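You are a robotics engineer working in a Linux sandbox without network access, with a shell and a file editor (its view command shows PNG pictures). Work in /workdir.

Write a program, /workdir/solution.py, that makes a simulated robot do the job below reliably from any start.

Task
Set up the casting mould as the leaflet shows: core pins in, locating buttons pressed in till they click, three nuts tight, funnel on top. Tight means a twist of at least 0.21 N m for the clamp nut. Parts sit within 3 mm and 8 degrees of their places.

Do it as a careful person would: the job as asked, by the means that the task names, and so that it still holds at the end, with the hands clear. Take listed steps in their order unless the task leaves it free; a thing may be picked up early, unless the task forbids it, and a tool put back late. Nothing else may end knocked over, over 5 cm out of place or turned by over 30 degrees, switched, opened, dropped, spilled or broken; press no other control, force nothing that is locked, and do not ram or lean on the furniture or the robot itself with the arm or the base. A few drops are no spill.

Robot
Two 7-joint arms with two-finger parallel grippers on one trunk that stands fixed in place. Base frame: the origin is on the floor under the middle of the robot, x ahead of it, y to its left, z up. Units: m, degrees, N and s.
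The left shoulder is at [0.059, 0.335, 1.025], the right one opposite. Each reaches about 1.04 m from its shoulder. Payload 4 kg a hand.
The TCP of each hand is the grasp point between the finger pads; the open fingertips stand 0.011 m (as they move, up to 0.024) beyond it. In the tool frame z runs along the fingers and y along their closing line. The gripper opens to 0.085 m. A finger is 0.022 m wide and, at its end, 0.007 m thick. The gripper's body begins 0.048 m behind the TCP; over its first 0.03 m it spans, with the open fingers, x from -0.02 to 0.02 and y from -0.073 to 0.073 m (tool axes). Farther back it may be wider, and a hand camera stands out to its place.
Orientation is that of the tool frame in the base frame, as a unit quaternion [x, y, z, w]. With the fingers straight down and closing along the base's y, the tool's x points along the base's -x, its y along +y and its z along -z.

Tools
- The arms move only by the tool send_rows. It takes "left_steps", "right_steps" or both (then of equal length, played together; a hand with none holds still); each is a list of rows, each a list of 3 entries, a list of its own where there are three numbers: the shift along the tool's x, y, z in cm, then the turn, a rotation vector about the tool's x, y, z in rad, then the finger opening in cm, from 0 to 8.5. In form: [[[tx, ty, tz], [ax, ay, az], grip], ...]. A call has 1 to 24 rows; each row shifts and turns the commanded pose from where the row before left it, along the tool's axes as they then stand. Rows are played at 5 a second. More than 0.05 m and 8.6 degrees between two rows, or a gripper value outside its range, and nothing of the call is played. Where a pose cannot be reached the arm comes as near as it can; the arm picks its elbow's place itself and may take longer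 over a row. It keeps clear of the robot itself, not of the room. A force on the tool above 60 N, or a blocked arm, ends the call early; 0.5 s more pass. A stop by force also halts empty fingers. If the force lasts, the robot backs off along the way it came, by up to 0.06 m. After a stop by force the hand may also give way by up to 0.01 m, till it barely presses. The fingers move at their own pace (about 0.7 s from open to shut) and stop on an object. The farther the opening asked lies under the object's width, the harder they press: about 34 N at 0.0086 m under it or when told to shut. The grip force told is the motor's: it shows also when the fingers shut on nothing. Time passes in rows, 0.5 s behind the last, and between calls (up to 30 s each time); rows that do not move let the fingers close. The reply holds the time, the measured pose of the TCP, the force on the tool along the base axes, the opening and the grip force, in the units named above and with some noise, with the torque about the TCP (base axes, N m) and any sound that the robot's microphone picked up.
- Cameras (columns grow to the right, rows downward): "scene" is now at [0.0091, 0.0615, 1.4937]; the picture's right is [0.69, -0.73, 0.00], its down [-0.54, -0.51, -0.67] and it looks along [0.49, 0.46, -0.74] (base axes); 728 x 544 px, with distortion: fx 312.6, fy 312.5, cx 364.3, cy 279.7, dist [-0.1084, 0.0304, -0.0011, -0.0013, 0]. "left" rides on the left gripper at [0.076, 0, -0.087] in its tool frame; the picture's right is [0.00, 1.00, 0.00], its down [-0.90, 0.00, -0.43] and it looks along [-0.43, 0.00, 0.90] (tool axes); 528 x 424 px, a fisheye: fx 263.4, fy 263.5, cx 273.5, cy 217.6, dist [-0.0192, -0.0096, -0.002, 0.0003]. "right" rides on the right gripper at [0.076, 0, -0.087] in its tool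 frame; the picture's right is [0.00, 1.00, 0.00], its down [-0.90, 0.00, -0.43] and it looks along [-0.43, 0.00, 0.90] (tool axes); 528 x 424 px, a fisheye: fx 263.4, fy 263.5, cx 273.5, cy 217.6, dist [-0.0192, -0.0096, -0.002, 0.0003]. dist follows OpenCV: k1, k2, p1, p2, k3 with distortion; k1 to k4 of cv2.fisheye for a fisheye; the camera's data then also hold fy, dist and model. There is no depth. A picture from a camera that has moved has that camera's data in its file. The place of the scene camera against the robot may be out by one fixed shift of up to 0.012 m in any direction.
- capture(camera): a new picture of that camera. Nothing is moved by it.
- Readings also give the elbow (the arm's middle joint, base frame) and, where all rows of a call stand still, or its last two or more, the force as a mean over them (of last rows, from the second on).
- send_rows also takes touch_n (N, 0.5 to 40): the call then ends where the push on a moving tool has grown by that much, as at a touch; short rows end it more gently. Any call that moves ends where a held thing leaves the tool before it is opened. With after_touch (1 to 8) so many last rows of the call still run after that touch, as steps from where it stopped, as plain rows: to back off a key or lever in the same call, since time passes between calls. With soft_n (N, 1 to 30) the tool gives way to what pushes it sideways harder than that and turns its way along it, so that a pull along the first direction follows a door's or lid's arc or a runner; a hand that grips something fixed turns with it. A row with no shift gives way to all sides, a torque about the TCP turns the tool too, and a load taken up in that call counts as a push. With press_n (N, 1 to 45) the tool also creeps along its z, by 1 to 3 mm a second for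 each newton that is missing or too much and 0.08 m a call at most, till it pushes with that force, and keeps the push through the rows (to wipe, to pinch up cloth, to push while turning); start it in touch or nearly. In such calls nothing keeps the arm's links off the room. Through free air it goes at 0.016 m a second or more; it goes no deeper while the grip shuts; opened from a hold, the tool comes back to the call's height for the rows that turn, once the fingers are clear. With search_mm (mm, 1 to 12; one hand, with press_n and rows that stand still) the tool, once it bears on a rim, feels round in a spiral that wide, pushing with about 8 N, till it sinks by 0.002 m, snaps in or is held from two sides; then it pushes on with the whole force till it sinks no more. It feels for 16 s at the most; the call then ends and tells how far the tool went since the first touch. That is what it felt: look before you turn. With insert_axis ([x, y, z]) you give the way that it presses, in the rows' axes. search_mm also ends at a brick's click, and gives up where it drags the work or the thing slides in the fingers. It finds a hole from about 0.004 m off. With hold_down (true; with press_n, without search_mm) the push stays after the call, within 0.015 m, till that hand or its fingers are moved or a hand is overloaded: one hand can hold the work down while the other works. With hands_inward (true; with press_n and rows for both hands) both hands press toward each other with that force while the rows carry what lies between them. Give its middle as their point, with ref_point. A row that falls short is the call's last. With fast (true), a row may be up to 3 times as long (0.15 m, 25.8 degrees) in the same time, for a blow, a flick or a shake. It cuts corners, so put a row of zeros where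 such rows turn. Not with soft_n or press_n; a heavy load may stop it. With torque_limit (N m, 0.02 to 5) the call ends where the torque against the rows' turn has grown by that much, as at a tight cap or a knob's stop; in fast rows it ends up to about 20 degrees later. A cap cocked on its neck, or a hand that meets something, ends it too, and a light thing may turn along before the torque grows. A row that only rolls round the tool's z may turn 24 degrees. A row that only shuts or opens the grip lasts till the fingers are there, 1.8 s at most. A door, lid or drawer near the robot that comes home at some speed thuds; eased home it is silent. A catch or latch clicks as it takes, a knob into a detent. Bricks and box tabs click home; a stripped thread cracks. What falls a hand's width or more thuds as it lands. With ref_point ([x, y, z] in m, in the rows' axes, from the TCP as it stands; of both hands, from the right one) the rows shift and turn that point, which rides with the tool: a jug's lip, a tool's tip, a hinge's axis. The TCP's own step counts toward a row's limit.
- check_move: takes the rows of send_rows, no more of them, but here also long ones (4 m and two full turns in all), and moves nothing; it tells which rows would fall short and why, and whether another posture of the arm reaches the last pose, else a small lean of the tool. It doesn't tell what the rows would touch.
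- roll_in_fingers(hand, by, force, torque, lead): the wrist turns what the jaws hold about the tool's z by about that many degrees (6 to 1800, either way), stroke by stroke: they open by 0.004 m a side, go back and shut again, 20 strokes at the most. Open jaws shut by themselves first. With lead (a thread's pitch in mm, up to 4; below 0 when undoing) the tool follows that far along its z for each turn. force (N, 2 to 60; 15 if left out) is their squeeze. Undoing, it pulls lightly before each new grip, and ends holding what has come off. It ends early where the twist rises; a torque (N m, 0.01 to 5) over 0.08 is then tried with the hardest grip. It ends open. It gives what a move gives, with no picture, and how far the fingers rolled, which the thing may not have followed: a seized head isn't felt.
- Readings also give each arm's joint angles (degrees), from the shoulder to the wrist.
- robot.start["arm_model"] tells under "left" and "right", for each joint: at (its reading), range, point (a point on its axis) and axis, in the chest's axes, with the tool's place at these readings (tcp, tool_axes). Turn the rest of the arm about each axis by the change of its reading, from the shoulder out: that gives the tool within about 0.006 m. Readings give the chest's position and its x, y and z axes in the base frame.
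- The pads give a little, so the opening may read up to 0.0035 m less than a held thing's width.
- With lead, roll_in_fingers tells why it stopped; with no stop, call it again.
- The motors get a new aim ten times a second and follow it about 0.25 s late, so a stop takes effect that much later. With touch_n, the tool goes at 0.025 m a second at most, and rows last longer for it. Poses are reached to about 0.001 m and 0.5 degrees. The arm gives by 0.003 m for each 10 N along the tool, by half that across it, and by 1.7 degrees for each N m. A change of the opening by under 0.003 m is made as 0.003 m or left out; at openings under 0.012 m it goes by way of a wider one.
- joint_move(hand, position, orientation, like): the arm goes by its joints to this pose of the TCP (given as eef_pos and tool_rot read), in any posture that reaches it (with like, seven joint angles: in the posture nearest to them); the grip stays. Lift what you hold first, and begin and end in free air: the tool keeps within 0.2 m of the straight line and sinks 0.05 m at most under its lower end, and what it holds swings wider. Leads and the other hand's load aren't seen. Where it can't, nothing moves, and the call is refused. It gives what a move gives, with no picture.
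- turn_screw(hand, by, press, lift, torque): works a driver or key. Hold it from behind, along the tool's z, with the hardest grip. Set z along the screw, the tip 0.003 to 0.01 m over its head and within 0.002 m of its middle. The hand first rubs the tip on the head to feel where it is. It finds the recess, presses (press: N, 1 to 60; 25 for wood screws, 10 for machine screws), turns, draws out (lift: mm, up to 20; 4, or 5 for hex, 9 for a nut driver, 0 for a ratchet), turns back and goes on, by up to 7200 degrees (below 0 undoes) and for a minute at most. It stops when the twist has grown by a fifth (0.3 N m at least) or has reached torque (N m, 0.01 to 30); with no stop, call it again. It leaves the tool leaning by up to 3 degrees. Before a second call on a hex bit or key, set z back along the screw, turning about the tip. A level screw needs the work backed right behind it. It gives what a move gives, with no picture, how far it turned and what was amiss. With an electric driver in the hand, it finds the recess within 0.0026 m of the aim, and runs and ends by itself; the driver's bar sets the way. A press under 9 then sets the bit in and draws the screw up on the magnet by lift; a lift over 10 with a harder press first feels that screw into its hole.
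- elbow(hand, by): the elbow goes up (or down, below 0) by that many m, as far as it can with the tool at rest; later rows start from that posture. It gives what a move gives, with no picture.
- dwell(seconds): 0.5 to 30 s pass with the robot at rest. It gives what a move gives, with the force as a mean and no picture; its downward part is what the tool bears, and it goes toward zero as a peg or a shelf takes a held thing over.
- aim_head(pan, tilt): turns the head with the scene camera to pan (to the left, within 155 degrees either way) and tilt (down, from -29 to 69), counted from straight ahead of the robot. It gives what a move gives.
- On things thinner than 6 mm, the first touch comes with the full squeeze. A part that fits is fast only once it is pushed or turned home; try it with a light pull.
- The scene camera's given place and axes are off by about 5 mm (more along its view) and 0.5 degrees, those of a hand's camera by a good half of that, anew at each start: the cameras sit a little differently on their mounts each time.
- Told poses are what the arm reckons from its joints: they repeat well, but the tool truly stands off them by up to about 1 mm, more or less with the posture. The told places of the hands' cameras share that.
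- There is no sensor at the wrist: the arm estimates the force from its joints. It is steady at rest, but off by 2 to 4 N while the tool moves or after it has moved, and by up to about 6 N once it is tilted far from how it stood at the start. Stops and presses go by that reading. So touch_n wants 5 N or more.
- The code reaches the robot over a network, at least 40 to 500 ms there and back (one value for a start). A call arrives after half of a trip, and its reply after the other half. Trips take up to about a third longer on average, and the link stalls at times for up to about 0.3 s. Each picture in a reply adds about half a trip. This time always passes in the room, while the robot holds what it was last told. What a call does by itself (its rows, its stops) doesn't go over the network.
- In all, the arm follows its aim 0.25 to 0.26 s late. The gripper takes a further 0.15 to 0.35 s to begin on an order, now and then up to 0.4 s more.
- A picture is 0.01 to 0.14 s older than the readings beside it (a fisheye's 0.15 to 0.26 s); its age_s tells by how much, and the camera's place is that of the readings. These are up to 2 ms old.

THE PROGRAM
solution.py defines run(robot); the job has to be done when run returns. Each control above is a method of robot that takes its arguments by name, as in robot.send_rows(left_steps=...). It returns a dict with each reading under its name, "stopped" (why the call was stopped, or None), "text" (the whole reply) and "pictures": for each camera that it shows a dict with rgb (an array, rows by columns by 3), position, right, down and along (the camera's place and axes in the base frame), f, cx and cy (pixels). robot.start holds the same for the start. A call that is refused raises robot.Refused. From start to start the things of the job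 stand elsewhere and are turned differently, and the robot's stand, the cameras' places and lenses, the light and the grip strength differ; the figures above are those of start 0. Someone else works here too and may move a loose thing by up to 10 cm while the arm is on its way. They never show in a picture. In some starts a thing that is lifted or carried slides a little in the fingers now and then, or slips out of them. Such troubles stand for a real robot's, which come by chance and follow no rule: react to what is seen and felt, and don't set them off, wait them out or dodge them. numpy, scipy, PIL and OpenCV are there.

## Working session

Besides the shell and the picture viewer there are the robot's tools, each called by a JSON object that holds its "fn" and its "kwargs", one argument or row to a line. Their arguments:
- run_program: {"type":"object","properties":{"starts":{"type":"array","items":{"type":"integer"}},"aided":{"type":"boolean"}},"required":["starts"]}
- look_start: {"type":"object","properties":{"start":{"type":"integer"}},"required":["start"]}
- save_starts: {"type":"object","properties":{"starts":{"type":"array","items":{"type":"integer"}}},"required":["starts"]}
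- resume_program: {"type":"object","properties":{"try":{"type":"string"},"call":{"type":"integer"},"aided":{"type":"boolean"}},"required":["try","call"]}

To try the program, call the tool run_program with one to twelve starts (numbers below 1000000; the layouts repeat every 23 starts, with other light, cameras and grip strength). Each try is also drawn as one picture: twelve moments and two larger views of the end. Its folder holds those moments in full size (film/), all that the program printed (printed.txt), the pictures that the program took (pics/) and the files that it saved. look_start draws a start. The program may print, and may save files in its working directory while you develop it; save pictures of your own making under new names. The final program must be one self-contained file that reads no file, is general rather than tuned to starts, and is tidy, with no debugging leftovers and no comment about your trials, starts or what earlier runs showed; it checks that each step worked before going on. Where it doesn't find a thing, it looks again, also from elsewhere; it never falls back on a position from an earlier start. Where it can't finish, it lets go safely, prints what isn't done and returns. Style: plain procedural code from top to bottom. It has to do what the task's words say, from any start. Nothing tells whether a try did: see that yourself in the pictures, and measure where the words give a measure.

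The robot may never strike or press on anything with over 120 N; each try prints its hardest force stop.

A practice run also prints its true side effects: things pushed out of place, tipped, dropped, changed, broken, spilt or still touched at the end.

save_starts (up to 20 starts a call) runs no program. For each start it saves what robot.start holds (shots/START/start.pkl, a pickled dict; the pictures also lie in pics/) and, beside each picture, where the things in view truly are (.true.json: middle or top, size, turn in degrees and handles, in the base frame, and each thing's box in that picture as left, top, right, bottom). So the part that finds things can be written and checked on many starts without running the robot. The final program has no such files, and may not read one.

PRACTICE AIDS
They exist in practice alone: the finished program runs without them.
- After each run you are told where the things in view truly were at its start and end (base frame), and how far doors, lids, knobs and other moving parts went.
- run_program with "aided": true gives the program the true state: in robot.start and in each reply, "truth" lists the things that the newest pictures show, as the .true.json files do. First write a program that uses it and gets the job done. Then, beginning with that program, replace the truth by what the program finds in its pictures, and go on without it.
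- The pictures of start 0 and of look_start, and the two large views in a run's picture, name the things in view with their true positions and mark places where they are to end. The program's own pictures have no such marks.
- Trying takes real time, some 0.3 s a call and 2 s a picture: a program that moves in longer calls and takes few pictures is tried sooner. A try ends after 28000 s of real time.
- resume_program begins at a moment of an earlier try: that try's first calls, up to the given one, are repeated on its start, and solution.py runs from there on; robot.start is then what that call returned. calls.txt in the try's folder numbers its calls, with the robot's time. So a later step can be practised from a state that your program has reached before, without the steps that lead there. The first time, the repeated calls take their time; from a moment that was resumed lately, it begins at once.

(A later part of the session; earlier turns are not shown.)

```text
  p110 plan funnel 0.86 [ 738.1 -415.3  892.9]  ('seat', 'right', [300.0, 10.0, 0.0, 0.0], 75, '0.3') true-m [-0.1  1.3  0.1] yaw 121.0 tilt 0 t=1768
  p111 hover funnel 0.70 [0.7 0.8 0. ] turn [0. 0. 0.] true-m [-0.8  0.5  0.1] yaw 121.0 tilt 0 
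  p111 hand funnel 0.70 [ 0.2  0.1 -0. ] turn [0. 0. 0.] true-m [-0.9  0.4  0.1] yaw 121.0 tilt 0 sq-0.0 w54.0
  p112 mould plate 0.43 [0.4 0.5 0. ] turn [ 0.   0.  -0.2] true-m [ 5.2 13.   0.1] yaw -20.0 tilt 0 
funnel 1: the mould is not where it was
  p114 mould plate 0.88 [ 0.9  0.6 -0. ] turn [-0.   0.  -0.1] true-m [ 4.7 12.9  0.1] yaw -20.0 tilt 0 
  p115 sits funnel 0.18 [ 0.5  1.  -1. ] turn [0. 0. 0.] true-m [ 141.2 -283.1  -38.9] yaw 121.0 tilt 0 
  p116 sits funnel 0.21 [ 0.5  1.  -1. ] turn [0. 0. 0.] true-m [ 141.2 -283.1  -38.9] yaw 121.0 tilt 0 
  p117 plan funnel 0.86 [ 736.8 -415.6  892.9]  ('seat', 'right', [180.0, -10.0, 0.0, 0.0], 135, '0.4') true-m [0.2 1.6 0.1] yaw 121.0 tilt 0 t=1831
  p118 hover funnel 0.82 [-0.2  0.2 -0. ] turn [ 0. -0.  0.] true-m [0.4 1.4 0.1] yaw 121.0 tilt 0 
  p118 hand funnel 0.82 [ 0.  -0.1  0. ] turn [0. 0. 0.] true-m [0.4 1.5 0.1] yaw 121.0 tilt 0 sq0.0 w54.0
  p119 mould plate 0.31 [-0.5 -1.   0. ] turn [-0.  -0.   0.1] true-m [ 5.2 14.   0.1] yaw -20.0 tilt 0 
funnel 1: the mould is not where it was
  p121 mould plate 0.85 [-0.6 -0.5  0. ] turn [0. 0. 0.] true-m [ 5.3 13.5  0.1] yaw -20.0 tilt 0 
  p122 sits funnel 0.28 [ 0.5 -1.   2. ] turn [0. 0. 0.] true-m [ 141.8 -281.5  -41.9] yaw 120.0 tilt 0 
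The mould is set up.

start 37: the program crashed; ended at 1138 s after 566 calls; force stops 0; side effects: none; picture: runs/035_start37/film.png
truly, at the start (base frame, m): mould table middle [0.619, -0.138, 0.907], turned -135.0 degrees; lower mould half middle [0.668, 0.053, 0.878], turned -115.0 degrees; core pin middle [0.579, -0.268, 0.882], turned -47.0 degrees; core pin middle [0.47, -0.177, 0.882], turned 58.0 degrees; core pin middle [0.515, -0.194, 0.882], turned 147.0 degrees; upper mould half middle [0.801, -0.066, 0.878], turned -150.0 degrees; clamp plate middle [0.764, 0.203, 0.874], turned -134.0 degrees; pouring funnel middle [0.623, -0.298, 0.893], turned -136.0 degrees; locating button middle [0.749, 0.175, 0.879], turned -76.0 degrees; locating button middle [0.435, -0.123, 0.877], turned 63.0 degrees; locating button middle [0.545, -0.217, 0.877], turned -76.0 degrees; clamp nut middle [0.677, -0.243, 0.877], turned 103.0 degrees; clamp nut middle [0.721, -0.324, 0.877], turned 3.0 degrees; clamp nut middle [0.754, -0.376, 0.877], turned 172.0 degrees
truly, at the end (base frame, m): mould table middle [0.619, -0.138, 0.907], turned -135.0 degrees; lower mould half middle [0.618, -0.139, 0.892], turned 105.0 degrees; core pin middle [0.58, -0.149, 0.903], turned 148.0 degrees; core pin middle [0.609, -0.173, 0.903], turned 133.0 degrees; core pin middle [0.653, -0.13, 0.903], turned 58.0 degrees; upper mould half middle [0.801, -0.066, 0.878], turned -150.0 degrees; clamp plate middle [0.601, 0.028, 0.882], turned 152.0 degrees; pouring funnel middle [0.623, -0.298, 0.893], turned -136.0 degrees; locating button middle [0.764, 0.022, 0.877], turned 91.0 degrees; locating button middle [0.629, -0.101, 0.903], turned -65.0 degrees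; locating button middle [0.646, -0.166, 0.903], turned 165.0 degrees; clamp nut middle [0.677, -0.243, 0.877], turned 103.0 degrees; clamp nut middle [0.721, -0.324, 0.877], turned 3.0 degrees; clamp nut middle [0.754, -0.376, 0.877], turned 172.0 degrees; leaflet middle [0.955, -0.177, 1.003], turned -135.0 degrees; top drawer middle [0.723, -0.045, 0.738], slid to 0.0 (shut 0.0, open 0.445)
truly, parts that move: top drawer slides from 0 (shut) to 445 (open) mm: 0 at the start, 0 to 0 on the way, 0 at the end; second drawer slides from 0 (shut) to 445 (open) mm: 0 at the start, 0 to 0 on the way, 0 at the end
 0. 0.] true-m [-1.4  1.   0.3] yaw -16.0 tilt 123 sq-0.0 w0.0
button 3: the fingers did not get the button
  p80 plan button 0.41 [773.3 182.5 879.7] L42 ('lay', 'left', [135.0, -30.0, 0.0, 0.006], 80, '3.3') true-m [ 0.7  0.5 -0.7] yaw -21.0 tilt 124 t=899
  p81 hover button 0.43 [-1.4 -0.4  0. ] turn [ 0. -0.  0.] true-m [ 2.1  0.9 -0.7] yaw -21.0 tilt 124 
  p81 hand button 0.43 [-0.2 -3.7  0.1] turn [0. 0. 0.] true-m [ 1.4  4.4 -0.7] yaw -21.0 tilt 124 sq0.0 w13.6
  p87 plan button 0.59 [ 593.7 -110.5  902.8]  ('seat', 'right', [270.0, 0.0, 0.0, 0.0], 195, '0.4') true-m [35.3  9.5  0.2] yaw -65.0 tilt 0 t=973
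  p88 hover button 0.50 [ 1.9  0.1 -0. ] turn [ 0. -0. -0.] true-m [33.4  9.3  0.2] yaw -65.0 tilt 0 
  p88 hand button 0.50 [-0.2  0.   0. ] turn [0. 0. 0.] true-m [34.7  9.4  0.2] yaw -65.0 tilt 0 sq-0.0 w12.4
  p89 mould lower 0.68 [ 1.3 -0.6  0. ] turn [-0.   0.  -0.2] true-m [-1.3  0.8  0. ] yaw 105.0 tilt 0 
  p89 over button 0.50 [ 0.1  0.2 13.2] turn [ -0.    0.  -29.3]  
  p89 down 0.1 [array([ 0.9, -1. , -0.6])]
  p90 sits button 0.44 [-0.5 -1.   2. ] turn [0. 0. 0.] true-m [ 64.  -15.5  -1.8] yaw 165.0 tilt 0 
  p90 down 2.1 []
  p90 down 1.6 []
  p90 down 1.5 []
button 3: the button does not click
button 3: no loose button was where it had been seen
Traceback (most recent call last):
  File "solution.py", line 1946, in install
    thing = fetch(kind)
  File "solution.py", line 1288, in fetch
    raise Trouble("no loose %s was where it had been seen" % kind)
<run_path>.Trouble: no loose button was where it had been seen

During handling of the above exception, another exception occurred:

Traceback (most recent call last):
  File "solution.py", line 2036, in run
    try: _run(robot)
         ~~~~^^^^^^^
  File "solution.py", line 1973, in run
    install(*steps[0])
    ~~~~~~~^^^^^^^^^^^
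  File "solution.py", line 2030, in install
    save('%s%d'%(kind,index)); return _install(kind,index)
                                      ~~~~~~~~^^^^^^^^^^^^
  File "solution.py", line 1959, in install
    recover()
    ~~~~~~~^^
  File "solution.py", line 2042, in recover
    if TROUBLES[0]>MAXT[0]: raise SystemError('too many troubles')
                            ^^^^^^^^^^^^^^^^^^^^^^^^^^^^^^^^^^^^^^
SystemError: too many troubles

start 41: the program crashed; ended at 1148 s after 565 calls; force stops 0; side effects: none; picture: runs/035_start41/film.png
truly, at the start (base frame, m): mould table middle [0.619, -0.138, 0.907], turned -135.0 degrees; lower mould half middle [0.668, 0.053, 0.878], turned -115.0 degrees; core pin middle [0.524, -0.001, 0.888], turned -135.0 degrees; core pin middle [0.48, -0.128, 0.882], turned -135.0 degrees; core pin middle [0.72, -0.188, 0.882], turned 18.0 degrees; upper mould half middle [0.801, -0.066, 0.878], turned -150.0 degrees; clamp plate middle [0.905, 0.111, 0.874], turned 18.0 degrees; pouring funnel middle [0.541, -0.257, 0.893], turned -83.0 degrees; locating button middle [0.428, -0.14, 0.877], turned 101.0 degrees; locating button middle [0.478, -0.183, 0.877], turned 174.0 degrees; locating button middle [0.397, -0.106, 0.877], turned -23.0 degrees; clamp nut middle [0.686, -0.232, 0.877], turned -28.0 degrees; clamp nut middle [0.723, -0.307, 0.877], turned 87.0 degrees; clamp nut middle [0.731, -0.405, 0.877], turned 42.0 degrees
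truly, at the end (base frame, m): mould table middle [0.619, -0.138, 0.907], turned -135.0 degrees; lower mould half middle [0.619, -0.138, 0.892], turned 105.0 degrees; core pin middle [0.609, -0.172, 0.903], turned -75.0 degrees; core pin middle [0.593, -0.113, 0.903], turned -151.0 degrees; core pin middle [0.653, -0.129, 0.903], turned -42.0 degrees; upper mould half middle [0.619, -0.138, 0.916], turned -135.0 degrees; clamp plate middle [0.905, 0.111, 0.874], turned 18.0 degrees; pouring funnel middle [0.541, -0.257, 0.893], turned -83.0 degrees; locating button middle [0.646, -0.166, 0.903], turned -11.0 degrees; locating button middle [0.574, -0.151, 0.906], turned 111.0 degrees; locating button middle [0.629, -0.101, 0.903], turned 110.0 degrees; clamp nut middle [0.686, -0.232, 0.877], turned -28.0 degrees; clamp nut middle [0.723, -0.307, 0.877], turned 87.0 degrees; clamp nut middle [0.731, -0.405, 0.877], turned 42.0 degrees; top drawer middle [0.723, -0.045, 0.738], slid to 0.0 (shut 0.0, open 0.445); leaflet middle [0.955, -0.177, 1.003], turned -135.0 degrees
truly, parts that move: top drawer slides from 0 (shut) to 445 (open) mm: 0 at the start, 0 to 0 on the way, 0 at the end; second drawer slides from 0 (shut) to 445 (open) mm: 0 at the start, 0 to 0 on the way, 0 at the end
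 6 
  p91 sits upper 0.71 [-0.  -0.1  6.8] turn [-2.   5.3 -0.3] true-m [-0.   1.   1.3] yaw -135.0 tilt 6 
upper 1: the upper does not go down the studs
  p92 sits upper 0.70 [0.  0.1 6.9] turn [-2.2  5.1 -0.5] true-m [-0.1  0.7  1.2] yaw -135.0 tilt 6 
  p93 sits upper 0.70 [0.1 0.3 7.1] turn [-2.   5.1 -0.2] true-m [-0.2  0.6  1. ] yaw -135.0 tilt 6 
  p94 sits upper 0.72 [0.1 0.3 7. ] turn [-1.9  5.1 -0.2] true-m [-0.1  0.6  1.1] yaw -135.0 tilt 6 
  p95 sits upper 0.70 [0.  0.3 7. ] turn [-2.1  5.3 -0.3] true-m [-0.1  0.5  1.2] yaw -135.0 tilt 6 
  p96 sits upper 0.71 [0.1 0.2 6.9] turn [-2.1  5.3 -0.2] true-m [-0.1  0.6  1.2] yaw -135.0 tilt 6 
upper 1: the upper does not go down the studs
  p97 sits upper 0.71 [0.1 0.1 6.9] turn [-2.   5.3 -0.4] true-m [-0.1  0.7  1.2] yaw -135.0 tilt 6 
  p98 sits upper 0.70 [-0.1  0.1  6.9] turn [-2.   5.2 -0.4] true-m [0.1 0.7 1.3] yaw -135.0 tilt 6 
  p99 sits upper 0.72 [0.  0.2 6.9] turn [-2.1  5.2 -0.3] true-m [-0.1  0.6  1.2] yaw -135.0 tilt 6 
  p100 sits upper 0.71 [-0.   0.1  6.6] turn [-2.1  5.2 -0.5] true-m [-0.   0.7  1.5] yaw -135.0 tilt 6 
  p101 sits upper 0.70 [0.1 0.2 6.7] turn [-2.2  5.1 -0.5] true-m [-0.2  0.7  1.4] yaw -135.0 tilt 6 
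upper 1: the upper does not go down the studs
Traceback (most recent call last):
  File "solution.py", line 1938, in install
    press_down(found, seat)
    ~~~~~~~~~~^^^^^^^^^^^^^
  File "solution.py", line 1845, in press_down
    raise Trouble("the %s does not go down the studs" % seat.kind)
<run_path>.Trouble: the upper does not go down the studs

During handling of the above exception, another exception occurred:

Traceback (most recent call last):
  File "solution.py", line 2036, in run
    try: _run(robot)
         ~~~~^^^^^^^
  File "solution.py", line 1973, in run
    install(*steps[0])
    ~~~~~~~^^^^^^^^^^^
  File "solution.py", line 2030, in install
    save('%s%d'%(kind,index)); return _install(kind,index)
                                      ~~~~~~~~^^^^^^^^^^^^
  File "solution.py", line 1959, in install
    recover()
    ~~~~~~~^^
  File "solution.py", line 2042, in recover
    if TROUBLES[0]>MAXT[0]: raise SystemError('too many troubles')
                            ^^^^^^^^^^^^^^^^^^^^^^^^^^^^^^^^^^^^^^
SystemError: too many troubles
```

```bash
cd /workdir; for s in 23 24 25 26 28 31 32 34 37 41; do echo "== $s"; grep -v "^ \|^\[\|^Trace\|^During\|^$\|^<run\|^SystemE" runs/035_start$s/printed.txt | cut -c1-150; done
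```

```text
== 23
top 0.8694 [303.9 293.2] ra0.81 lo0.85 up0.93 pl0.91 ta0.75 fu0.88 nu0.79 nu0.78 nu0.76 pi0.87 pi0.87 pi0.86 bu0.59 bu0.47 bu0.45 t=94
button 2: no clear way for the left hand
button 2: no clear way for the left hand
button 2: the button does not click
button 2: no clear way for the left hand
button 2: the button does not click
== 24
top 0.8703 [303.7 294.4] ra0.71 lo0.81 up0.89 pl0.92 ta0.69 fu0.78 nu0.71 nu0.68 nu0.61 pi0.86 pi0.85 pi0.82 bu0.69 bu0.50 bu0.43 t=99
button 2: the button slipped out of the fingers
nut 2: the fingers met something on their way down to the nut
nut 3: the fingers met something on their way down to the nut
funnel 1: the mould is not where it was
funnel 1: the mould is not where it was
== 25
top 0.8702 [304.9 301.3] ra0.71 lo0.77 up0.92 pl0.86 ta0.69 fu0.70 nu0.80 nu0.76 nu0.58 pi0.87 pi0.86 pi0.85 bu0.76 bu0.35 bu0.29 t=177
funnel 1: the mould is not where it was
funnel 1: the mould is not where it was
funnel 1: the mould is not where it was
The mould is set up.
== 26
top 0.8707 [303.3 297.4] ra0.78 lo0.76 up0.91 pl0.88 ta0.68 fu0.68 nu0.75 nu0.75 nu0.60 pi0.83 pi0.82 pi0.79 bu0.47 bu0.40 bu0.35 t=182
button 2: the button slipped out of the fingers
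button 3: no loose button was where it had been seen
button 3: no hand can take the button
button 3: no hand can take the button
button 3: no hand can take the button
== 28
top 0.8700 [305.2 297.7] ra0.72 lo0.76 up0.93 pl0.85 ta0.71 fu0.70 nu0.77 nu0.74 nu0.73 pi0.86 pi0.85 pi0.85 bu0.47 bu0.48 bu0.33 t=189
button 3: the button is no longer where it was
funnel 1: the mould is not where it was
funnel 1: the mould is not where it was
funnel 1: the mould is not where it was
funnel 1: the mould is not where it was
== 31
top 0.8699 [304.3 295.7] ra0.75 lo0.82 up0.92 pl0.85 ta0.74 fu0.72 nu0.81 nu0.71 nu0.64 pi0.87 pi0.86 pi0.83 bu0.59 bu0.48 bu0.44 t=190
pin 2: the pin is no longer where it was
funnel 1: the mould is not where it was
funnel 1: the mould is not where it was
funnel 1: the mould is not where it was
funnel 1: the mould is not where it was
== 32
top 0.8697 [304.4 298.1] ra0.72 lo0.77 up0.92 pl0.85 ta0.71 fu0.76 nu0.72 nu0.72 nu0.65 pi0.85 pi0.85 pi0.78 bu0.38 bu0.38 bu0.34 t=189
button 2: no clear way for the right hand
funnel 1: the mould is not where it was
funnel 1: the mould is not where it was
funnel 1: the mould is not where it was
funnel 1: the mould is not where it was
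== 34
top 0.8699 [304.4 296.5] ra0.79 lo0.80 up0.93 pl0.93 ta0.70 fu0.63 nu0.76 nu0.72 nu0.52 pi0.86 pi0.86 pi0.85 bu0.59 bu0.34 bu0.32 t=184
button 3: the right hand did not get there: it fell short
funnel 1: the mould is not where it was
funnel 1: the mould is not where it was
funnel 1: the mould is not where it was
The mould is set up.
== 37
top 0.8700 [305.2 297.5] ra0.77 lo0.77 up0.92 pl0.85 ta0.69 fu0.69 nu0.81 nu0.80 nu0.66 pi0.87 pi0.87 pi0.85 bu0.48 bu0.38 bu0.34 t=178
button 1: the fingers did not get the button
button 3: the fingers did not get the button
button 3: the fingers did not get the button
button 3: the button does not click
button 3: no loose button was where it had been seen
== 41
top 0.8699 [304.4 296.4] ra0.70 lo0.78 up0.92 pl0.89 ta0.71 fu0.74 nu0.81 nu0.78 nu0.75 pi0.86 pi0.85 pi0.78 bu0.44 bu0.41 bu0.37 t=203
button 3: the button slipped out of the fingers
upper 1: the upper slipped out of the fingers
upper 1: the upper does not go down the studs
upper 1: the upper does not go down the studs
upper 1: the upper does not go down the studs
```

```bash
cd /workdir; cat > lg.sh <<'EOF'
#!/bin/bash
f=runs/$1/log.txt; [ -f $f ] || f=runs/$1/printed.txt
sed '/^Traceback/,$d' $f | grep -v "roll None" | sed 's/array//; s/turn \[/t[/; s/true-m/T/; s/  */ /g; s/\[ /[/g; s/ \]/]/g; s/-0\. /0 /g; s/-0\.\]/0]/g; s/0\. /0 /g; s/ t\[0 0 0\.*\]//; s/\.0,/,/g; s/; the commanded.*//; s/send_rows //; s/ sq-*0.0 / /; s/ tilt 0//; s/the force on the tool changed by as much as was asked/touch/; s/ \[\]$//; s/the twist at the wrist rose to the torque asked for.*/tight/' | cut -c1-140 | sed -n "/${2:-.}/,/${3:-zzz}/p"
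EOF
./lg.sh 035_start23 "saved button0" | head -60; echo; ./lg.sh 035_start32 "saved button1" "saved button2"
```

```text
[saved button0 at t=323.70]
 p39 plan button 0.59 [442. 335.7 875.9] L-152 ('lay', 'left', [330, 0, 0, 0.0], 200, '1.2') T [0 1.3 1.1] yaw -152.0 tilt 90 t=334
 p40 hover button 0.58 [-1. 0.5 0] T [1. 0.9 1.1] yaw -152.0 tilt 90 
 p40 hand button 0.58 [0 -0.6 0] T [0.4 1.8 1.1] yaw -152.0 tilt 90 w12.9
 p42 plan button 0.54 [441.2 501.3 875.9] L-162 ('stand', 'left', [0, 30, 1, 0.0], 300, '0.3') T [-0.2 0.7 0.1] yaw -71.0 tilt 90 t=367
 p43 hover button 0.52 [-1. 0.2 0] T [0.8 0.5 0.1] yaw -71.0 tilt 90 
 p43 hand button 0.52 [0 -0.1 0.] T [0.2 0.8 0.1] yaw -71.0 tilt 90 w12.9
 p45 plan button 0.50 [441.7 665.9 879.2] ('seat', 'left', [0, 0, 0, 0.0], 180, '0.2') T [-0.7 1.1 0.8] yaw -46.0 t=403
 p46 hover button 0.43 [-0.2 0.8 0] T [-0.5 0.4 0.8] yaw -46.0 
 p46 hand button 0.43 [0 -0.2 0] T [-0.6 1. 0.8] yaw -46.0 w12.9
 p47 mould lower 0.68 [-0.1 -0.6 0] t[0 0 0.2] T [-0.4 0.2 0.6] yaw -90.0 
 p47 over button 0.43 [-0.4 -0.3 13.3] t[0 -0.7 179.9] 
 p47 down 1.4 [([-2.8, 1.7, 1.5])]
 ! 265 snap stopped in row 6 (left hand): touch
 p48 sits button 0.49 [0 0.5 0.] T [-0.4 -0.3 0.8] yaw 134.0 
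[saved button1 at t=446.80]
 p50 plan button 0.49 [355.6 279.4 875.9] L-24 ('lay', 'left', [180, 0, 0, 0.0], 80, '0.4') T [0.4 0.6 1.1] yaw -23.0 tilt 90 t=456
 p51 hover button 0.65 [0.2 0 0] T [0.2 0.6 1.1] yaw -23.0 tilt 90 
 p51 hand button 0.65 [-0.1 -0.3 0.] T [0.5 0.9 1.1] yaw -23.0 tilt 90 w13.3
 p53 plan button 0.47 [390.4 503.1 875.9] L-100 ('stand', 'left', [0, 30, 1, 0.0], 120, '0.1') T [0.6 0.9 0.1] yaw 170.0 tilt 90 t=487
 p54 hover button 0.46 [0.7 -0.2 0.] T [-0.2 1.2 0.1] yaw 170.0 tilt 90 
 p54 hand button 0.46 [0 0 0.] T [0.2 1. 0.1] yaw 170.0 tilt 90 w12.9
 p56 plan button 0.43 [501.1 516.8 879.2] ('seat', 'left', [60, 0, 0, 0.0], 300, '0.2') T [-1.1 1.2 0.8] yaw 75.0 t=520
 p57 hover button 0.38 [-0.7 0.3 0] T [-0.4 0.9 0.8] yaw 75.0 
 p57 hand button 0.38 [0 0 0.] T [-0.8 1.1 0.8] yaw 75.0 w12.9
button 2: no clear way for the left hand
 p58 sits button 0.30 [1. 0.5 5.] T [57.1 -34.1 -4.2] yaw 134.0 
 p59 sits button 0.31 [1. 0.5 5.] T [57.1 -34.1 -4.2] yaw 134.0 
 p61 plan button 0.52 [625.5 233.8 875.9] L142 ('lay', 'left', [0, 0, 0, 0.0], 280, '0.1') T [0.5 1.2 1.1] yaw 142.0 tilt 90 t=565
 p62 hover button 0.47 [-0.4 0.5 0.] T [0.8 0.7 1.1] yaw 142.0 tilt 90 
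 p62 hand button 0.47 [-0.3 -0.3 0.] T [0.9 1.4 1.1] yaw 142.0 tilt 90 w13.3
 p64 plan button 0.60 [436.2 501.3 875.9] L-82 ('stand', 'left', [0, 30, 1, 0.0], 140, '0.1') T [-0.2 0.7 0.1] yaw -171.0 tilt 90 t=597
 p65 hover button 0.37 [0.3 0.1 0.] T [-0.5 0.6 0.1] yaw -171.0 tilt 90 
 p65 hand button 0.37 [-1. -0.1 0] T [0.7 0.8 0.1] yaw -171.0 tilt 90 w12.9
 p67 plan button 0.50 [484.4 591.5 879.2] ('seat', 'left', [75, 0, 0, 0.0], 120, '0.2') T [-0.4 0.5 0.8] yaw 95.0 t=635
 p68 hover button 0.49 [-1. -0.1 0] T [0.7 0.5 0.8] yaw 95.0 
 p68 hand button 0.49 [0.2 0 0.] T [-0.1 0.5 0.8] yaw 95.0 w12.9
button 2: no clear way for the left hand
 p69 sits button 0.32 [-1. 1. 3.] T [59.1 -34.6 -2.2] yaw 134.0 
 p69 down -11.0
 p69 down -11.1
 p69 down -9.9
button 2: the button does not click
 p71 plan button 0.40 [484.1 591.7 879.2] ('seat', 'left', [210, 0, 0, 0.0], 120, '0.2') T [-0.1 1.3 0.8] yaw 95.0 t=696
 p72 hover button 0.47 [1.1 0.3 0] T [-1.2 1. 0.8] yaw 95.0 
 p72 hand button 0.47 [0.1 -0.1 0.] T [-0.6 1.3 0.8] yaw 95.0 w13.3
button 2: no clear way for the left hand
 p73 sits button 0.30 [-1. 1. -2.] T [59.1 -34.6 2.8] yaw 134.0 
 p73 down -11.2
 p73 down -10.5
 p73 down -10.1
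button 2: the button does not click

[saved button1 at t=580.30]
 p56 plan button 0.46 [678.4 -222.8 876.2] L141 ('lay', 'right', [60, 0, 0, 0.0], 140, '1.6') T [0.6 -0.2 0.8] yaw 141.0 tilt 90 t=595
 p57 hover button 0.39 [0.7 -0.3 0] T [-0.1 0.2 0.8] yaw 141.0 tilt 90 
 p57 hand button 0.39 [0.1 -0.2 0.] T [0.2 0.1 0.8] yaw 141.0 tilt 90 w20.0
button 2: no clear way for the right hand
 p61 plan button 0.46 [567.5 -233.6 876.2] L-174 ('stand', 'right', [0, 25, 1, 0.0], 300, '0.9') T [1.5 0.6 0.8] yaw 96.0 tilt 90 t=647
 p62 hover button 0.57 [0 0.1 0.] T [1.5 0.5 0.8] yaw 96.0 tilt 90 
 p62 hand button 0.57 [0 0 0.] T [1.5 0.5 0.8] yaw 96.0 tilt 90 w12.8
 p64 plan button 0.32 [481.2 -182.4 879.5] ('seat', 'right', [60, 0, 0, 0.0], 255, '0.2') T [-0.2 0.4 0.5] yaw -72.0 t=683
 p65 hover button 0.34 [-1.5 0.8 0] T [1.2 -0.4 0.5] yaw -72.0 
 p65 hand button 0.34 [-0.1 0.1 0.] T [0.5 0 0.5] yaw -72.0 w12.8
 p66 mould lower 0.70 [0.1 -1. 0.] t[0 0 0.4] T [-0.6 0.4 0.3] yaw 106.0 
 p66 over button 0.34 [-0.2 0 13.] t[-0.2 0 -120.6] 
 p66 down 0.8 [([-0.9, 1.2, 1.8])]
 ! 359 snap stopped in row 6 (right hand): touch
 p67 sits button 0.54 [-0.5 -0.5 3.] T [0.3 1.1 -2.5] yaw 122.0 
[saved button2 at t=723.80]
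```

```bash
cd /workdir; ./lg.sh 035_start24 "saved button1" "saved button2"; ./lg.sh 035_start24 "saved nut1" "saved funnel"; echo; ./lg.sh 035_start26 "saved button0"; cat off2.py
```

```text
[saved button1 at t=439.80]
 p50 plan button 0.47 [691.7 -434.9 876.8] L-78 ('stand', 'right', [0, 30, 1, 0.0], 80, '0.0') T [0.3 -0.1 0.2] yaw -77.0 tilt 90 t=448
 p51 hover button 0.50 [1.1 -0.1 0] T [-0.7 0 0.2] yaw -77.0 tilt 90 
 p51 hand button 0.50 [0.4 0.1 0] T [-0.6 -0.2 0.2] yaw -77.0 tilt 90 w12.0
 ! 266 None stopped in row 3 (right hand): the held thing left the tool
button 2: the button slipped out of the fingers
 p55 plan button 0.34 [703.1 -435.3 876.8] L-73 ('stand', 'right', [0, 30, 1, 0.0], 80, '0.0') T [-0.1 0.3 0.2] yaw 15.0 tilt 90 t=495
 p56 hover button 0.49 [0.3 -1. 0.] T [-0.4 1.3 0.2] yaw 15.0 tilt 90 
 p56 hand button 0.49 [0.1 0 0] T [-0.4 0.7 0.2] yaw 15.0 tilt 90 w13.3
 p58 plan button 0.32 [650 -458.3 880.1] ('seat', 'right', [30, 0, 0, 0.0], 150, '0.2') T [0 -0.7 -0.1] yaw 167.0 t=530
 p59 hover button 0.39 [-0.8 -0.4 0] T [0.8 -0.3 -0.1] yaw 167.0 
 p59 hand button 0.39 [-0.2 0.3 0] T [0.5 -0.8 -0.1] yaw 167.0 w12.7
 p60 mould lower 0.68 [-0.7 -1. 0] t[0 0 0.2] T [-0.1 0.6 -0.3] yaw 60.0 
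 p60 over button 0.39 [-0.4 -0.2 12.3] t[0.2 0.1 89.7] 
 p60 down 1.0 [([0.3, 0.5, 3.])]
 ! 317 snap stopped in row 5 (right hand): touch
 p61 sits button 0.44 [-0.5 0 -2.] T [1.2 0.1 1.9] yaw -73.0 
[saved button2 at t=565.70]
[saved nut1 at t=1090.10]
 p91 plan nut 0.70 [343. -839.4 877.3] ('seat', 'right', [0, 10, 0, 0.0], 150, '0.3') T [0 0.4 -0.3] yaw 74.0 t=1095
 p92 hover nut 0.67 [0.9 0.2 0.] T [-0.9 0.1 -0.3] yaw 74.0 
nut 2: the fingers met something on their way down to the nut
 p93 plan nut 0.69 [289.6 -408.2 877.3] ('seat', 'right', [180, 0, 0, 0.0], 150, '0.2') T [-0.6 0.2 -0.3] yaw 178.0 t=1110
 p94 hover nut 0.58 [-0.2 -0.7 0] T [-0.4 0.9 -0.3] yaw 178.0 
 p94 hand nut 0.58 [0 0.1 0.] T [-0.4 0.8 -0.3] yaw 178.0 w29.9
 p95 mould table 0.51 [-0.5 -0.6 0.] t[0 0 -0.1] T [0.3 0.1 -0.3] yaw -180.0 
 p95 over nut 0.58 [0.6 -0.3 26.] t[-0.2 -0.4 -59.9] 
 p95 down 7.7 [([2. , -0.5, 4.2])]
 p96 sits nut 0.70 [0 -1. 8.] T [-0.4 1. -1.3] yaw 148.0 
 p96 roll tight
[saved nut2 at t=1342.90]
 p97 plan nut 0.67 [343.8 -839.1 877.3] ('seat', 'right', [345, 10, 0, 0.0], 75, '0.4') T [-0.8 0.1 -0.3] yaw 74.0 t=1349
 p98 hover nut 0.66 [0.2 0 0] T [-1. 0.2 -0.3] yaw 74.0 
nut 3: the fingers met something on their way down to the nut
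 p99 plan nut 0.65 [344. -839.4 877.3] ('seat', 'right', [330, 10, 0, 0.0], 75, '0.5') T [-1. 0.4 -0.3] yaw 74.0 t=1358
 p100 hover nut 0.64 [-0.2 0.1 0] T [-0.8 0.3 -0.3] yaw 74.0 
 p100 hand nut 0.64 [0 -0.1 0] T [-0.8 0.4 -0.3] yaw 74.0 w29.1
 p101 mould table 0.64 [0.8 2.1 0] t[0 0 -0.1] T [-0.5 -2. -0.3] yaw 180.0 
 p101 over nut 0.64 [0.1 -0.4 25.7] t[0 0 74.9] 
 p101 down 7.9 [([0.9, -0.9, 2.4])]
 p102 sits nut 0.66 [-0.5 -1. 6.] T [0.3 -1. 0.7] yaw -171.0 
 p102 roll tight
[saved funnel0 at t=1608.70]

[saved button0 at t=398.80]
 p43 plan button 0.37 [576.6 -252.1 877.2] L-121 ('stand', 'right', [0, 30, 1, 0.0], 240, '0.8') T [0.4 0.1 -0.2] yaw -119.0 tilt 90 t=406
 p44 hover button 0.42 [-0.5 -0.1 0] T [0.9 0.2 -0.2] yaw -119.0 tilt 90 
 p44 hand button 0.42 [-0.1 0 0.] T [0.7 0.1 -0.2] yaw -119.0 tilt 90 w13.3
 p46 plan button 0.34 [657.3 -359.9 880.5] ('seat', 'right', [150, 0, 0, 0.0], 315, '0.2') T [-0.3 -1.1 -0.5] yaw -121.0 t=442
 p47 hover button 0.44 [0.5 -0.4 0] T [-0.8 -0.7 -0.5] yaw -121.0 
 p47 hand button 0.44 [-0.3 -0.6 0] T [-0.2 -0.3 -0.5] yaw -121.0 w13.3
 p48 mould lower 0.72 [0.8 0.4 0] t[0 0 0.2] T [-0.1 -0.9 -0.7] yaw 105.0 
 p48 over button 0.44 [0.1 -0.1 12.7] t[-0.2 0 -149.8] 
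 p48 down 1.0 [([2.2, 0 , 1.6])]
 ! 253 snap stopped in row 6 (right hand): touch
 p49 sits button 0.48 [1. 0 -2.] T [-0.7 -1.3 1.5] yaw 45.0 
[saved button1 at t=488.10]
 p51 plan button 0.44 [485.7 -172.2 877.2] L81 ('stand', 'right', [0, 30, 1, 0.0], 300, '0.8') T [0.3 -0.8 -0.2] yaw 83.0 tilt 90 t=496
 p52 hover button 0.50 [-0.5 0.4 0] T [0.8 -1.2 -0.2] yaw 83.0 tilt 90 
 p52 hand button 0.50 [-0.6 0.1 0] T [1. -1.1 -0.2] yaw 83.0 tilt 90 w12.7
 ! 276 None stopped in row 9 (right hand): the held thing left the tool
button 2: the button slipped out of the fingers
 ! 277 thud None
 p56 plan button 0.43 [523.2 -198.4 877.2] L40 ('stand', 'right', [0, 25, 1, 0.0], 300, '0.7') T [0.8 -0.6 -0.2] yaw 41.0 tilt 90 t=542
 p57 hover button 0.49 [0.3 1.5 0.] T [0.6 -2. -0.2] yaw 41.0 tilt 90 
 p57 hand button 0.49 [0 0 0.] T [0.7 -1.2 -0.2] yaw 41.0 tilt 90 w13.3
 p59 plan button 0.39 [463. -165.9 880.5] ('seat', 'right', [60, 0, 0, 0.0], 75, '0.2') T [0 -0.1 -0.5] yaw -61.0 t=586
 p60 hover button 0.38 [-2.3 0.3 0] T [2.2 -0.4 -0.5] yaw -61.0 
 p60 hand button 0.38 [0 0 0] T [0.9 -0.2 -0.5] yaw -61.0 w13.3
 p61 mould lower 0.71 [-0.6 0.3 0] t[0 0 0.1] T [0.5 -1.2 -0.7] yaw 105.0 
 p61 over button 0.38 [-0.3 0.2 13.2] t[-0.1 -0.2 59.7] 
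 p61 down 1.4 [([0.3, -1. , 1.9])]
 ! 332 snap stopped in row 8 (right hand): touch
 p62 sits button 0.49 [0 -1. 3.] T [0.5 -0.9 -3.5] yaw -46.0 
[saved button2 at t=625.70]
button 3: no loose button was where it had been seen
 p84 plan button 0.56 [458.2 -65.5 880.5] None T [170.8 -34.5 22.5] yaw -46.0 t=796
button 3: no hand can take the button
 p86 plan button 0.53 [458.9 -65.8 880.5] None T [170.1 -34.2 22.5] yaw -46.0 t=806
button 3: no hand can take the button
 p88 plan button 0.64 [457.6 -64.7 880.5] None T [171.4 -35.3 22.5] yaw -46.0 t=816
button 3: no hand can take the button
from off import *
def load(path):
    s=int(path.rstrip('/').split('start')[-1]); setup(s)
    P=pickle.load(open(path+'/pics.pkl','rb')); f=sorted(glob.glob(path+'/state_*.pkl'),key=lambda f:'lower0' not in f)
    if f:
        d=pickle.load(open(f[0],'rb')); vars(W).update(d)
        for t in W.things+W.spares: t.shape=SHAPES[t.kind]; t.squash=0.0; t.handled=False
    return P
def V(P,k,state=True):
    c=dict(P[k]); c['rgb']=cv2.imdecode(c['rgb'],1)
    if state:
        W.top=c['top']; W.arms[c['hand']].camera_fix=c['fix']; W.things=[]
        for kind,p,a,s in c['things']:
            t=part(kind,p,a); t.seated=s; W.things.append(t)
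    v=mv(c); v.c=c; return v
```

```bash
cd /workdir; ./lg.sh 035_start41 "saved button2" | head -40; echo; ./lg.sh 035_start37 "saved button0" | head -60
```

```text
[saved button2 at t=691.70]
 p60 plan button 0.36 [477.8 -184.3 876.4] L173 ('stand', 'right', [0, 25, 1, 0.0], 260, '0.2') T [0.2 1.3 0.6] yaw 174.0 tilt 90 t=702
 p61 hover button 0.63 [-0.7 -0.1 0.] T [0.9 1.3 0.6] yaw 174.0 tilt 90 
 p61 hand button 0.63 [-0.1 -0.6 0.] T [0.6 1.9 0.6] yaw 174.0 tilt 90 w13.2
 ! 327 None stopped in row 4 (right hand): the held thing left the tool
button 3: the button slipped out of the fingers
 p65 plan button 0.48 [503.3 -201.6 876.4] L-50 ('stand', 'right', [0, 30, 1, 0.0], 240, '0.0') T [-0.3 0.6 0.6] yaw 41.0 tilt 90 t=746
 p66 hover button 0.43 [-0.1 1. 0] T [-0.2 -0.3 0.6] yaw 41.0 tilt 90 
 p66 hand button 0.43 [0.1 0.1 0.] T [-0.4 0.1 0.6] yaw 41.0 tilt 90 w12.7
 p68 plan button 0.40 [644.4 -285.6 879.7] ('seat', 'right', [45, 0, 0, 0.0], 195, '0.2') T [-1.4 -0.4 0.3] yaw 16.0 t=792
 p69 hover button 0.35 [3.5 2.7 0.] T [-4.9 -3.1 0.3] yaw 16.0 
 p69 hand button 0.35 [0.1 -0.1 0.] T [-3. -1.3 0.3] yaw 16.0 w13.2
 p70 mould lower 0.63 [-0.6 -0.5 0] T [0.4 1.6 0.1] yaw 105.0 
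 p70 over button 0.35 [0.4 -0.2 13.1] t[-0.2 -0.2 -164.9] 
 p70 down 6.6 [([-0.7, -0.2, 1.])]
 p71 slid button 0.41 was 0.28 [0 -0.8 -5.] T [2.8 0.9 5.7] yaw -175.0 sq0.0
 p71 mould lower 0.65 [0.1 0.2 0] T [0.3 1.4 0.1] yaw 105.0 
 p71 over button 0.41 [0.1 0.4 13.1] t[-0.2 -0.2 -164.9] 
 p71 down 1.5 [([0.2, 0.3, -0.1])]
 p72 sits button 0.43 [-0.5 -1. 1.] T [-8.5 -0.7 3.3] yaw 115.0 tilt 89 
 p72 down 0.1
 p72 down -0.6
 p72 down -0.5
[saved upper0 at t=889.30]
 p73 plan upper 0.87 [801.6 -66.5 877.9] ('seat', 'right', [280, -20, -1, 0.0], 120, '0.5') T [-0.6 0.5 0.1] yaw -150.0 t=893
 p74 mould table 0.53 [-0.2 0.9 0.] t[0 0 0.5] T [0.5 0.5 0.1] yaw -135.0 
 p75 hover upper 0.87 [-0.2 -0.1 0.] T [-0.5 0.6 0.1] yaw -150.0 
 p76 hand upper 0.86 [0.9 -2.6 0] t[0 0 -1.3] T [-1.4 1.2 0.1] yaw -151.0 sq6.6 w56.5
 ! 429 None stopped in row 4 (right hand): the held thing left the tool
upper 1: the upper slipped out of the fingers
 p77 sits upper 0.32 [1.7 -0.9 -9.5] t[-5.8 -1.1 0.1] T [154.8 66.4 -20.4] yaw -148.0 
 p78 sits upper 0.32 [0.9 -0.2 -14.2] t[-2.1 -2.1 -0.3] T [155.5 65.7 -15.6] yaw -148.0 
 p81 plan upper 0.82 [775.7 -73.4 877.9] ('seat', 'right', [270, -20, -1, 0.0], 240, '0.5') T [-0.7 0.4 0.1] yaw -148.0 t=949
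 p82 mould table 0.65 [0.5 -0.3 0] t[0 0 0.2] T [-0.1 0.8 0.1] yaw -135.0 
 p83 hover upper 0.79 [0 -0.4 0] t[0 0 0.2] T [-0.7 0.8 0.1] yaw -148.0 
 p84 hand upper 0.89 [2.3 -1.8 0] T [-1. 0.6 0.1] yaw -148.0 sq5.6 w56.0
 p85 slid upper 0.71 was 0.71 [0.4 0.2 -0.2] t[0.2 0 -0.2] T [-1. 1. 0.8] yaw -135.0 sq5.6
 p85 over upper 0.89 [0.1 0.2 44.6] t[-0.2 -0.1 0.2] 
 p85 eased 58.3 w58.5 F0.1
 p85 eased 58.3 w58.5 F0.1

[saved button0 at t=416.50]
 p43 plan button 0.47 [749.5 175.5 880.] L71 ('lay', 'right', [180, -45, 0, 0.0], 240, '1.5') T [-0.5 -0.5 -1.] yaw -76.0 tilt 119 t=439
 p44 hover button 0.45 [1.7 -1.7 0.] T [-2.2 1.1 -1.] yaw -76.0 tilt 119 
 p44 hand button 0.45 [0.2 -0.1 0.] T [-1.3 0.2 -1.] yaw -76.0 tilt 119 w0.0
button 1: the fingers did not get the button
 p46 plan button 0.49 [546.4 -218.2 876.5] L-71 ('lay', 'right', [0, 0, 0, 0.0], 60, '0.8') T [-1.4 1.2 0.5] yaw -76.0 tilt 90 t=487
 p47 hover button 0.48 [0 0.5 0] T [-1.4 0.8 0.5] yaw -76.0 tilt 90 
 p47 hand button 0.48 [0 0 0] T [-1.4 1. 0.5] yaw -76.0 tilt 90 w13.2
 p49 plan button 0.61 [498.1 -185. 876.5] L60 ('stand', 'right', [0, 30, 1, 0.0], 240, '0.5') T [-1.1 1. -0.5] yaw -29.0 tilt 90 t=528
 p50 hover button 0.38 [-0.5 0.3 0.] T [-0.6 0.6 -0.5] yaw -29.0 tilt 90 
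 p50 hand button 0.38 [-0.1 0 0] T [-0.8 0.8 -0.5] yaw -29.0 tilt 90 w12.8
 p52 plan button 0.45 [675.2 -359.2 879.8] ('seat', 'right', [165, 0, 0, 0.0], 135, '0.2') T [-1.2 0.2 0.2] yaw -165.0 t=564
 p53 hover button 0.55 [0.1 -1.3 0] T [-1.3 1.5 0.2] yaw -165.0 
 p53 hand button 0.55 [-0.1 -0.3 0] T [-1.1 1. 0.2] yaw -165.0 w13.2
 p54 mould lower 0.65 [0 -0.2 0] t[0 0 -0.2] T [-0.3 1. 0.] yaw 105.0 
 p54 over button 0.55 [-0.3 0.3 12.8] t[-0.1 -0.1 15.5] 
 p54 down 1.0 [([-0.7, 0.1, -0.5])]
 ! 296 snap stopped in row 7 (right hand): touch
 p55 sits button 0.49 [0 1. -2.] T [-0.7 0.7 2.2] yaw 165.0 
[saved button1 at t=600.20]
 p57 plan button 0.51 [435.4 -123. 876.5] L62 ('stand', 'right', [0, 30, 1, 0.0], 280, '0.4') T [-0.4 0 0.5] yaw 63.0 tilt 90 t=609
 p58 hover button 0.37 [0.3 1. 0] T [-0.7 -1. 0.5] yaw 63.0 tilt 90 
 p58 hand button 0.37 [0 0 0] T [-0.5 -0.4 0.5] yaw 63.0 tilt 90 w13.2
 p60 plan button 0.36 [496. -179.4 879.8] ('seat', 'right', [60, 0, 0, 0.0], 75, '0.2') T [-2. 0.4 0.2] yaw -81.0 t=652
 p61 hover button 0.33 [-1.7 -0.9 0.] T [-0.2 1.4 0.2] yaw -81.0 
 p61 hand button 0.33 [0.3 -0.2 0] T [-1.6 1. 0.2] yaw -81.0 w12.8
 p62 mould lower 0.73 [-0.3 0.7 0] T [0 0.3 0.] yaw 105.0 
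 p62 over button 0.33 [-0.1 0.8 12.6] t[0.1 -0.1 60.3] 
 p62 down 1.0 [([-0.6, -0.3, -1.8])]
 ! 351 snap stopped in row 6 (right hand): touch
 p63 sits button 0.52 [-0.5 -0.5 1.] T [0.1 1.2 -0.8] yaw -65.0 
[saved button2 at t=691.90]
 p69 plan button 0.47 [775. 172.5 880.3] L69 ('lay', 'right', [180, -45, 0, 0.0], 240, '2.1') T [0 -0.5 -1.3] yaw 127.0 tilt 123 t=746
 p70 hover button 0.58 [1.5 -1.9 0.] T [-1.5 1.3 -1.3] yaw 127.0 tilt 123 
 ! 390 None stopped in row 1 (right hand): the held thing left the tool
 p70 hand button 0.58 [-0.1 0 0.] T [-0.5 0.2 -1.3] yaw 127.0 tilt 123 w0.0
button 3: the fingers did not get the button
 p76 plan button 0.43 [773.3 180.8 878.7] L44 ('lay', 'right', [195, -45, 0, 0.006], 260, '3.0') T [-0.3 0.2 0.3] yaw -16.0 tilt 123 t=830
 p77 hover button 0.39 [1.6 -1.4 0.] T [-1.9 1.6 0.3] yaw -16.0 tilt 123 
 p77 hand button 0.39 [0.4 -0.3 0] T [-1.4 1. 0.3] yaw -16.0 tilt 123 w0.0
button 3: the fingers did not get the button
 p80 plan button 0.41 [773.3 182.5 879.7] L42 ('lay', 'left', [135, -30, 0, 0.006], 80, '3.3') T [0.7 0.5 -0.7] yaw -21.0 tilt 124 t=899
 p81 hover button 0.43 [-1.4 -0.4 0.] T [2.1 0.9 -0.7] yaw -21.0 tilt 124 
 p81 hand button 0.43 [-0.2 -3.7 0.1] T [1.4 4.4 -0.7] yaw -21.0 tilt 124 w13.6
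 p87 plan button 0.59 [593.7 -110.5 902.8] ('seat', 'right', [270, 0, 0, 0.0], 195, '0.4') T [35.3 9.5 0.2] yaw -65.0 t=973
 p88 hover button 0.50 [1.9 0.1 0] T [33.4 9.3 0.2] yaw -65.0 
 p88 hand button 0.50 [-0.2 0 0.] T [34.7 9.4 0.2] yaw -65.0 w12.4
 p89 mould lower 0.68 [1.3 -0.6 0.] t[0 0 -0.2] T [-1.3 0.8 0.] yaw 105.0 
 p89 over button 0.50 [0.1 0.2 13.2] t[0 0 -29.3] 
 p89 down 0.1 [([0.9, -1. , -0.6])]
 p90 sits button 0.44 [-0.5 -1. 2.] T [64. -15.5 -1.8] yaw 165.0 
 p90 down 2.1
 p90 down 1.6
 p90 down 1.5
button 3: the button does not click
button 3: no loose button was where it had been seen
```

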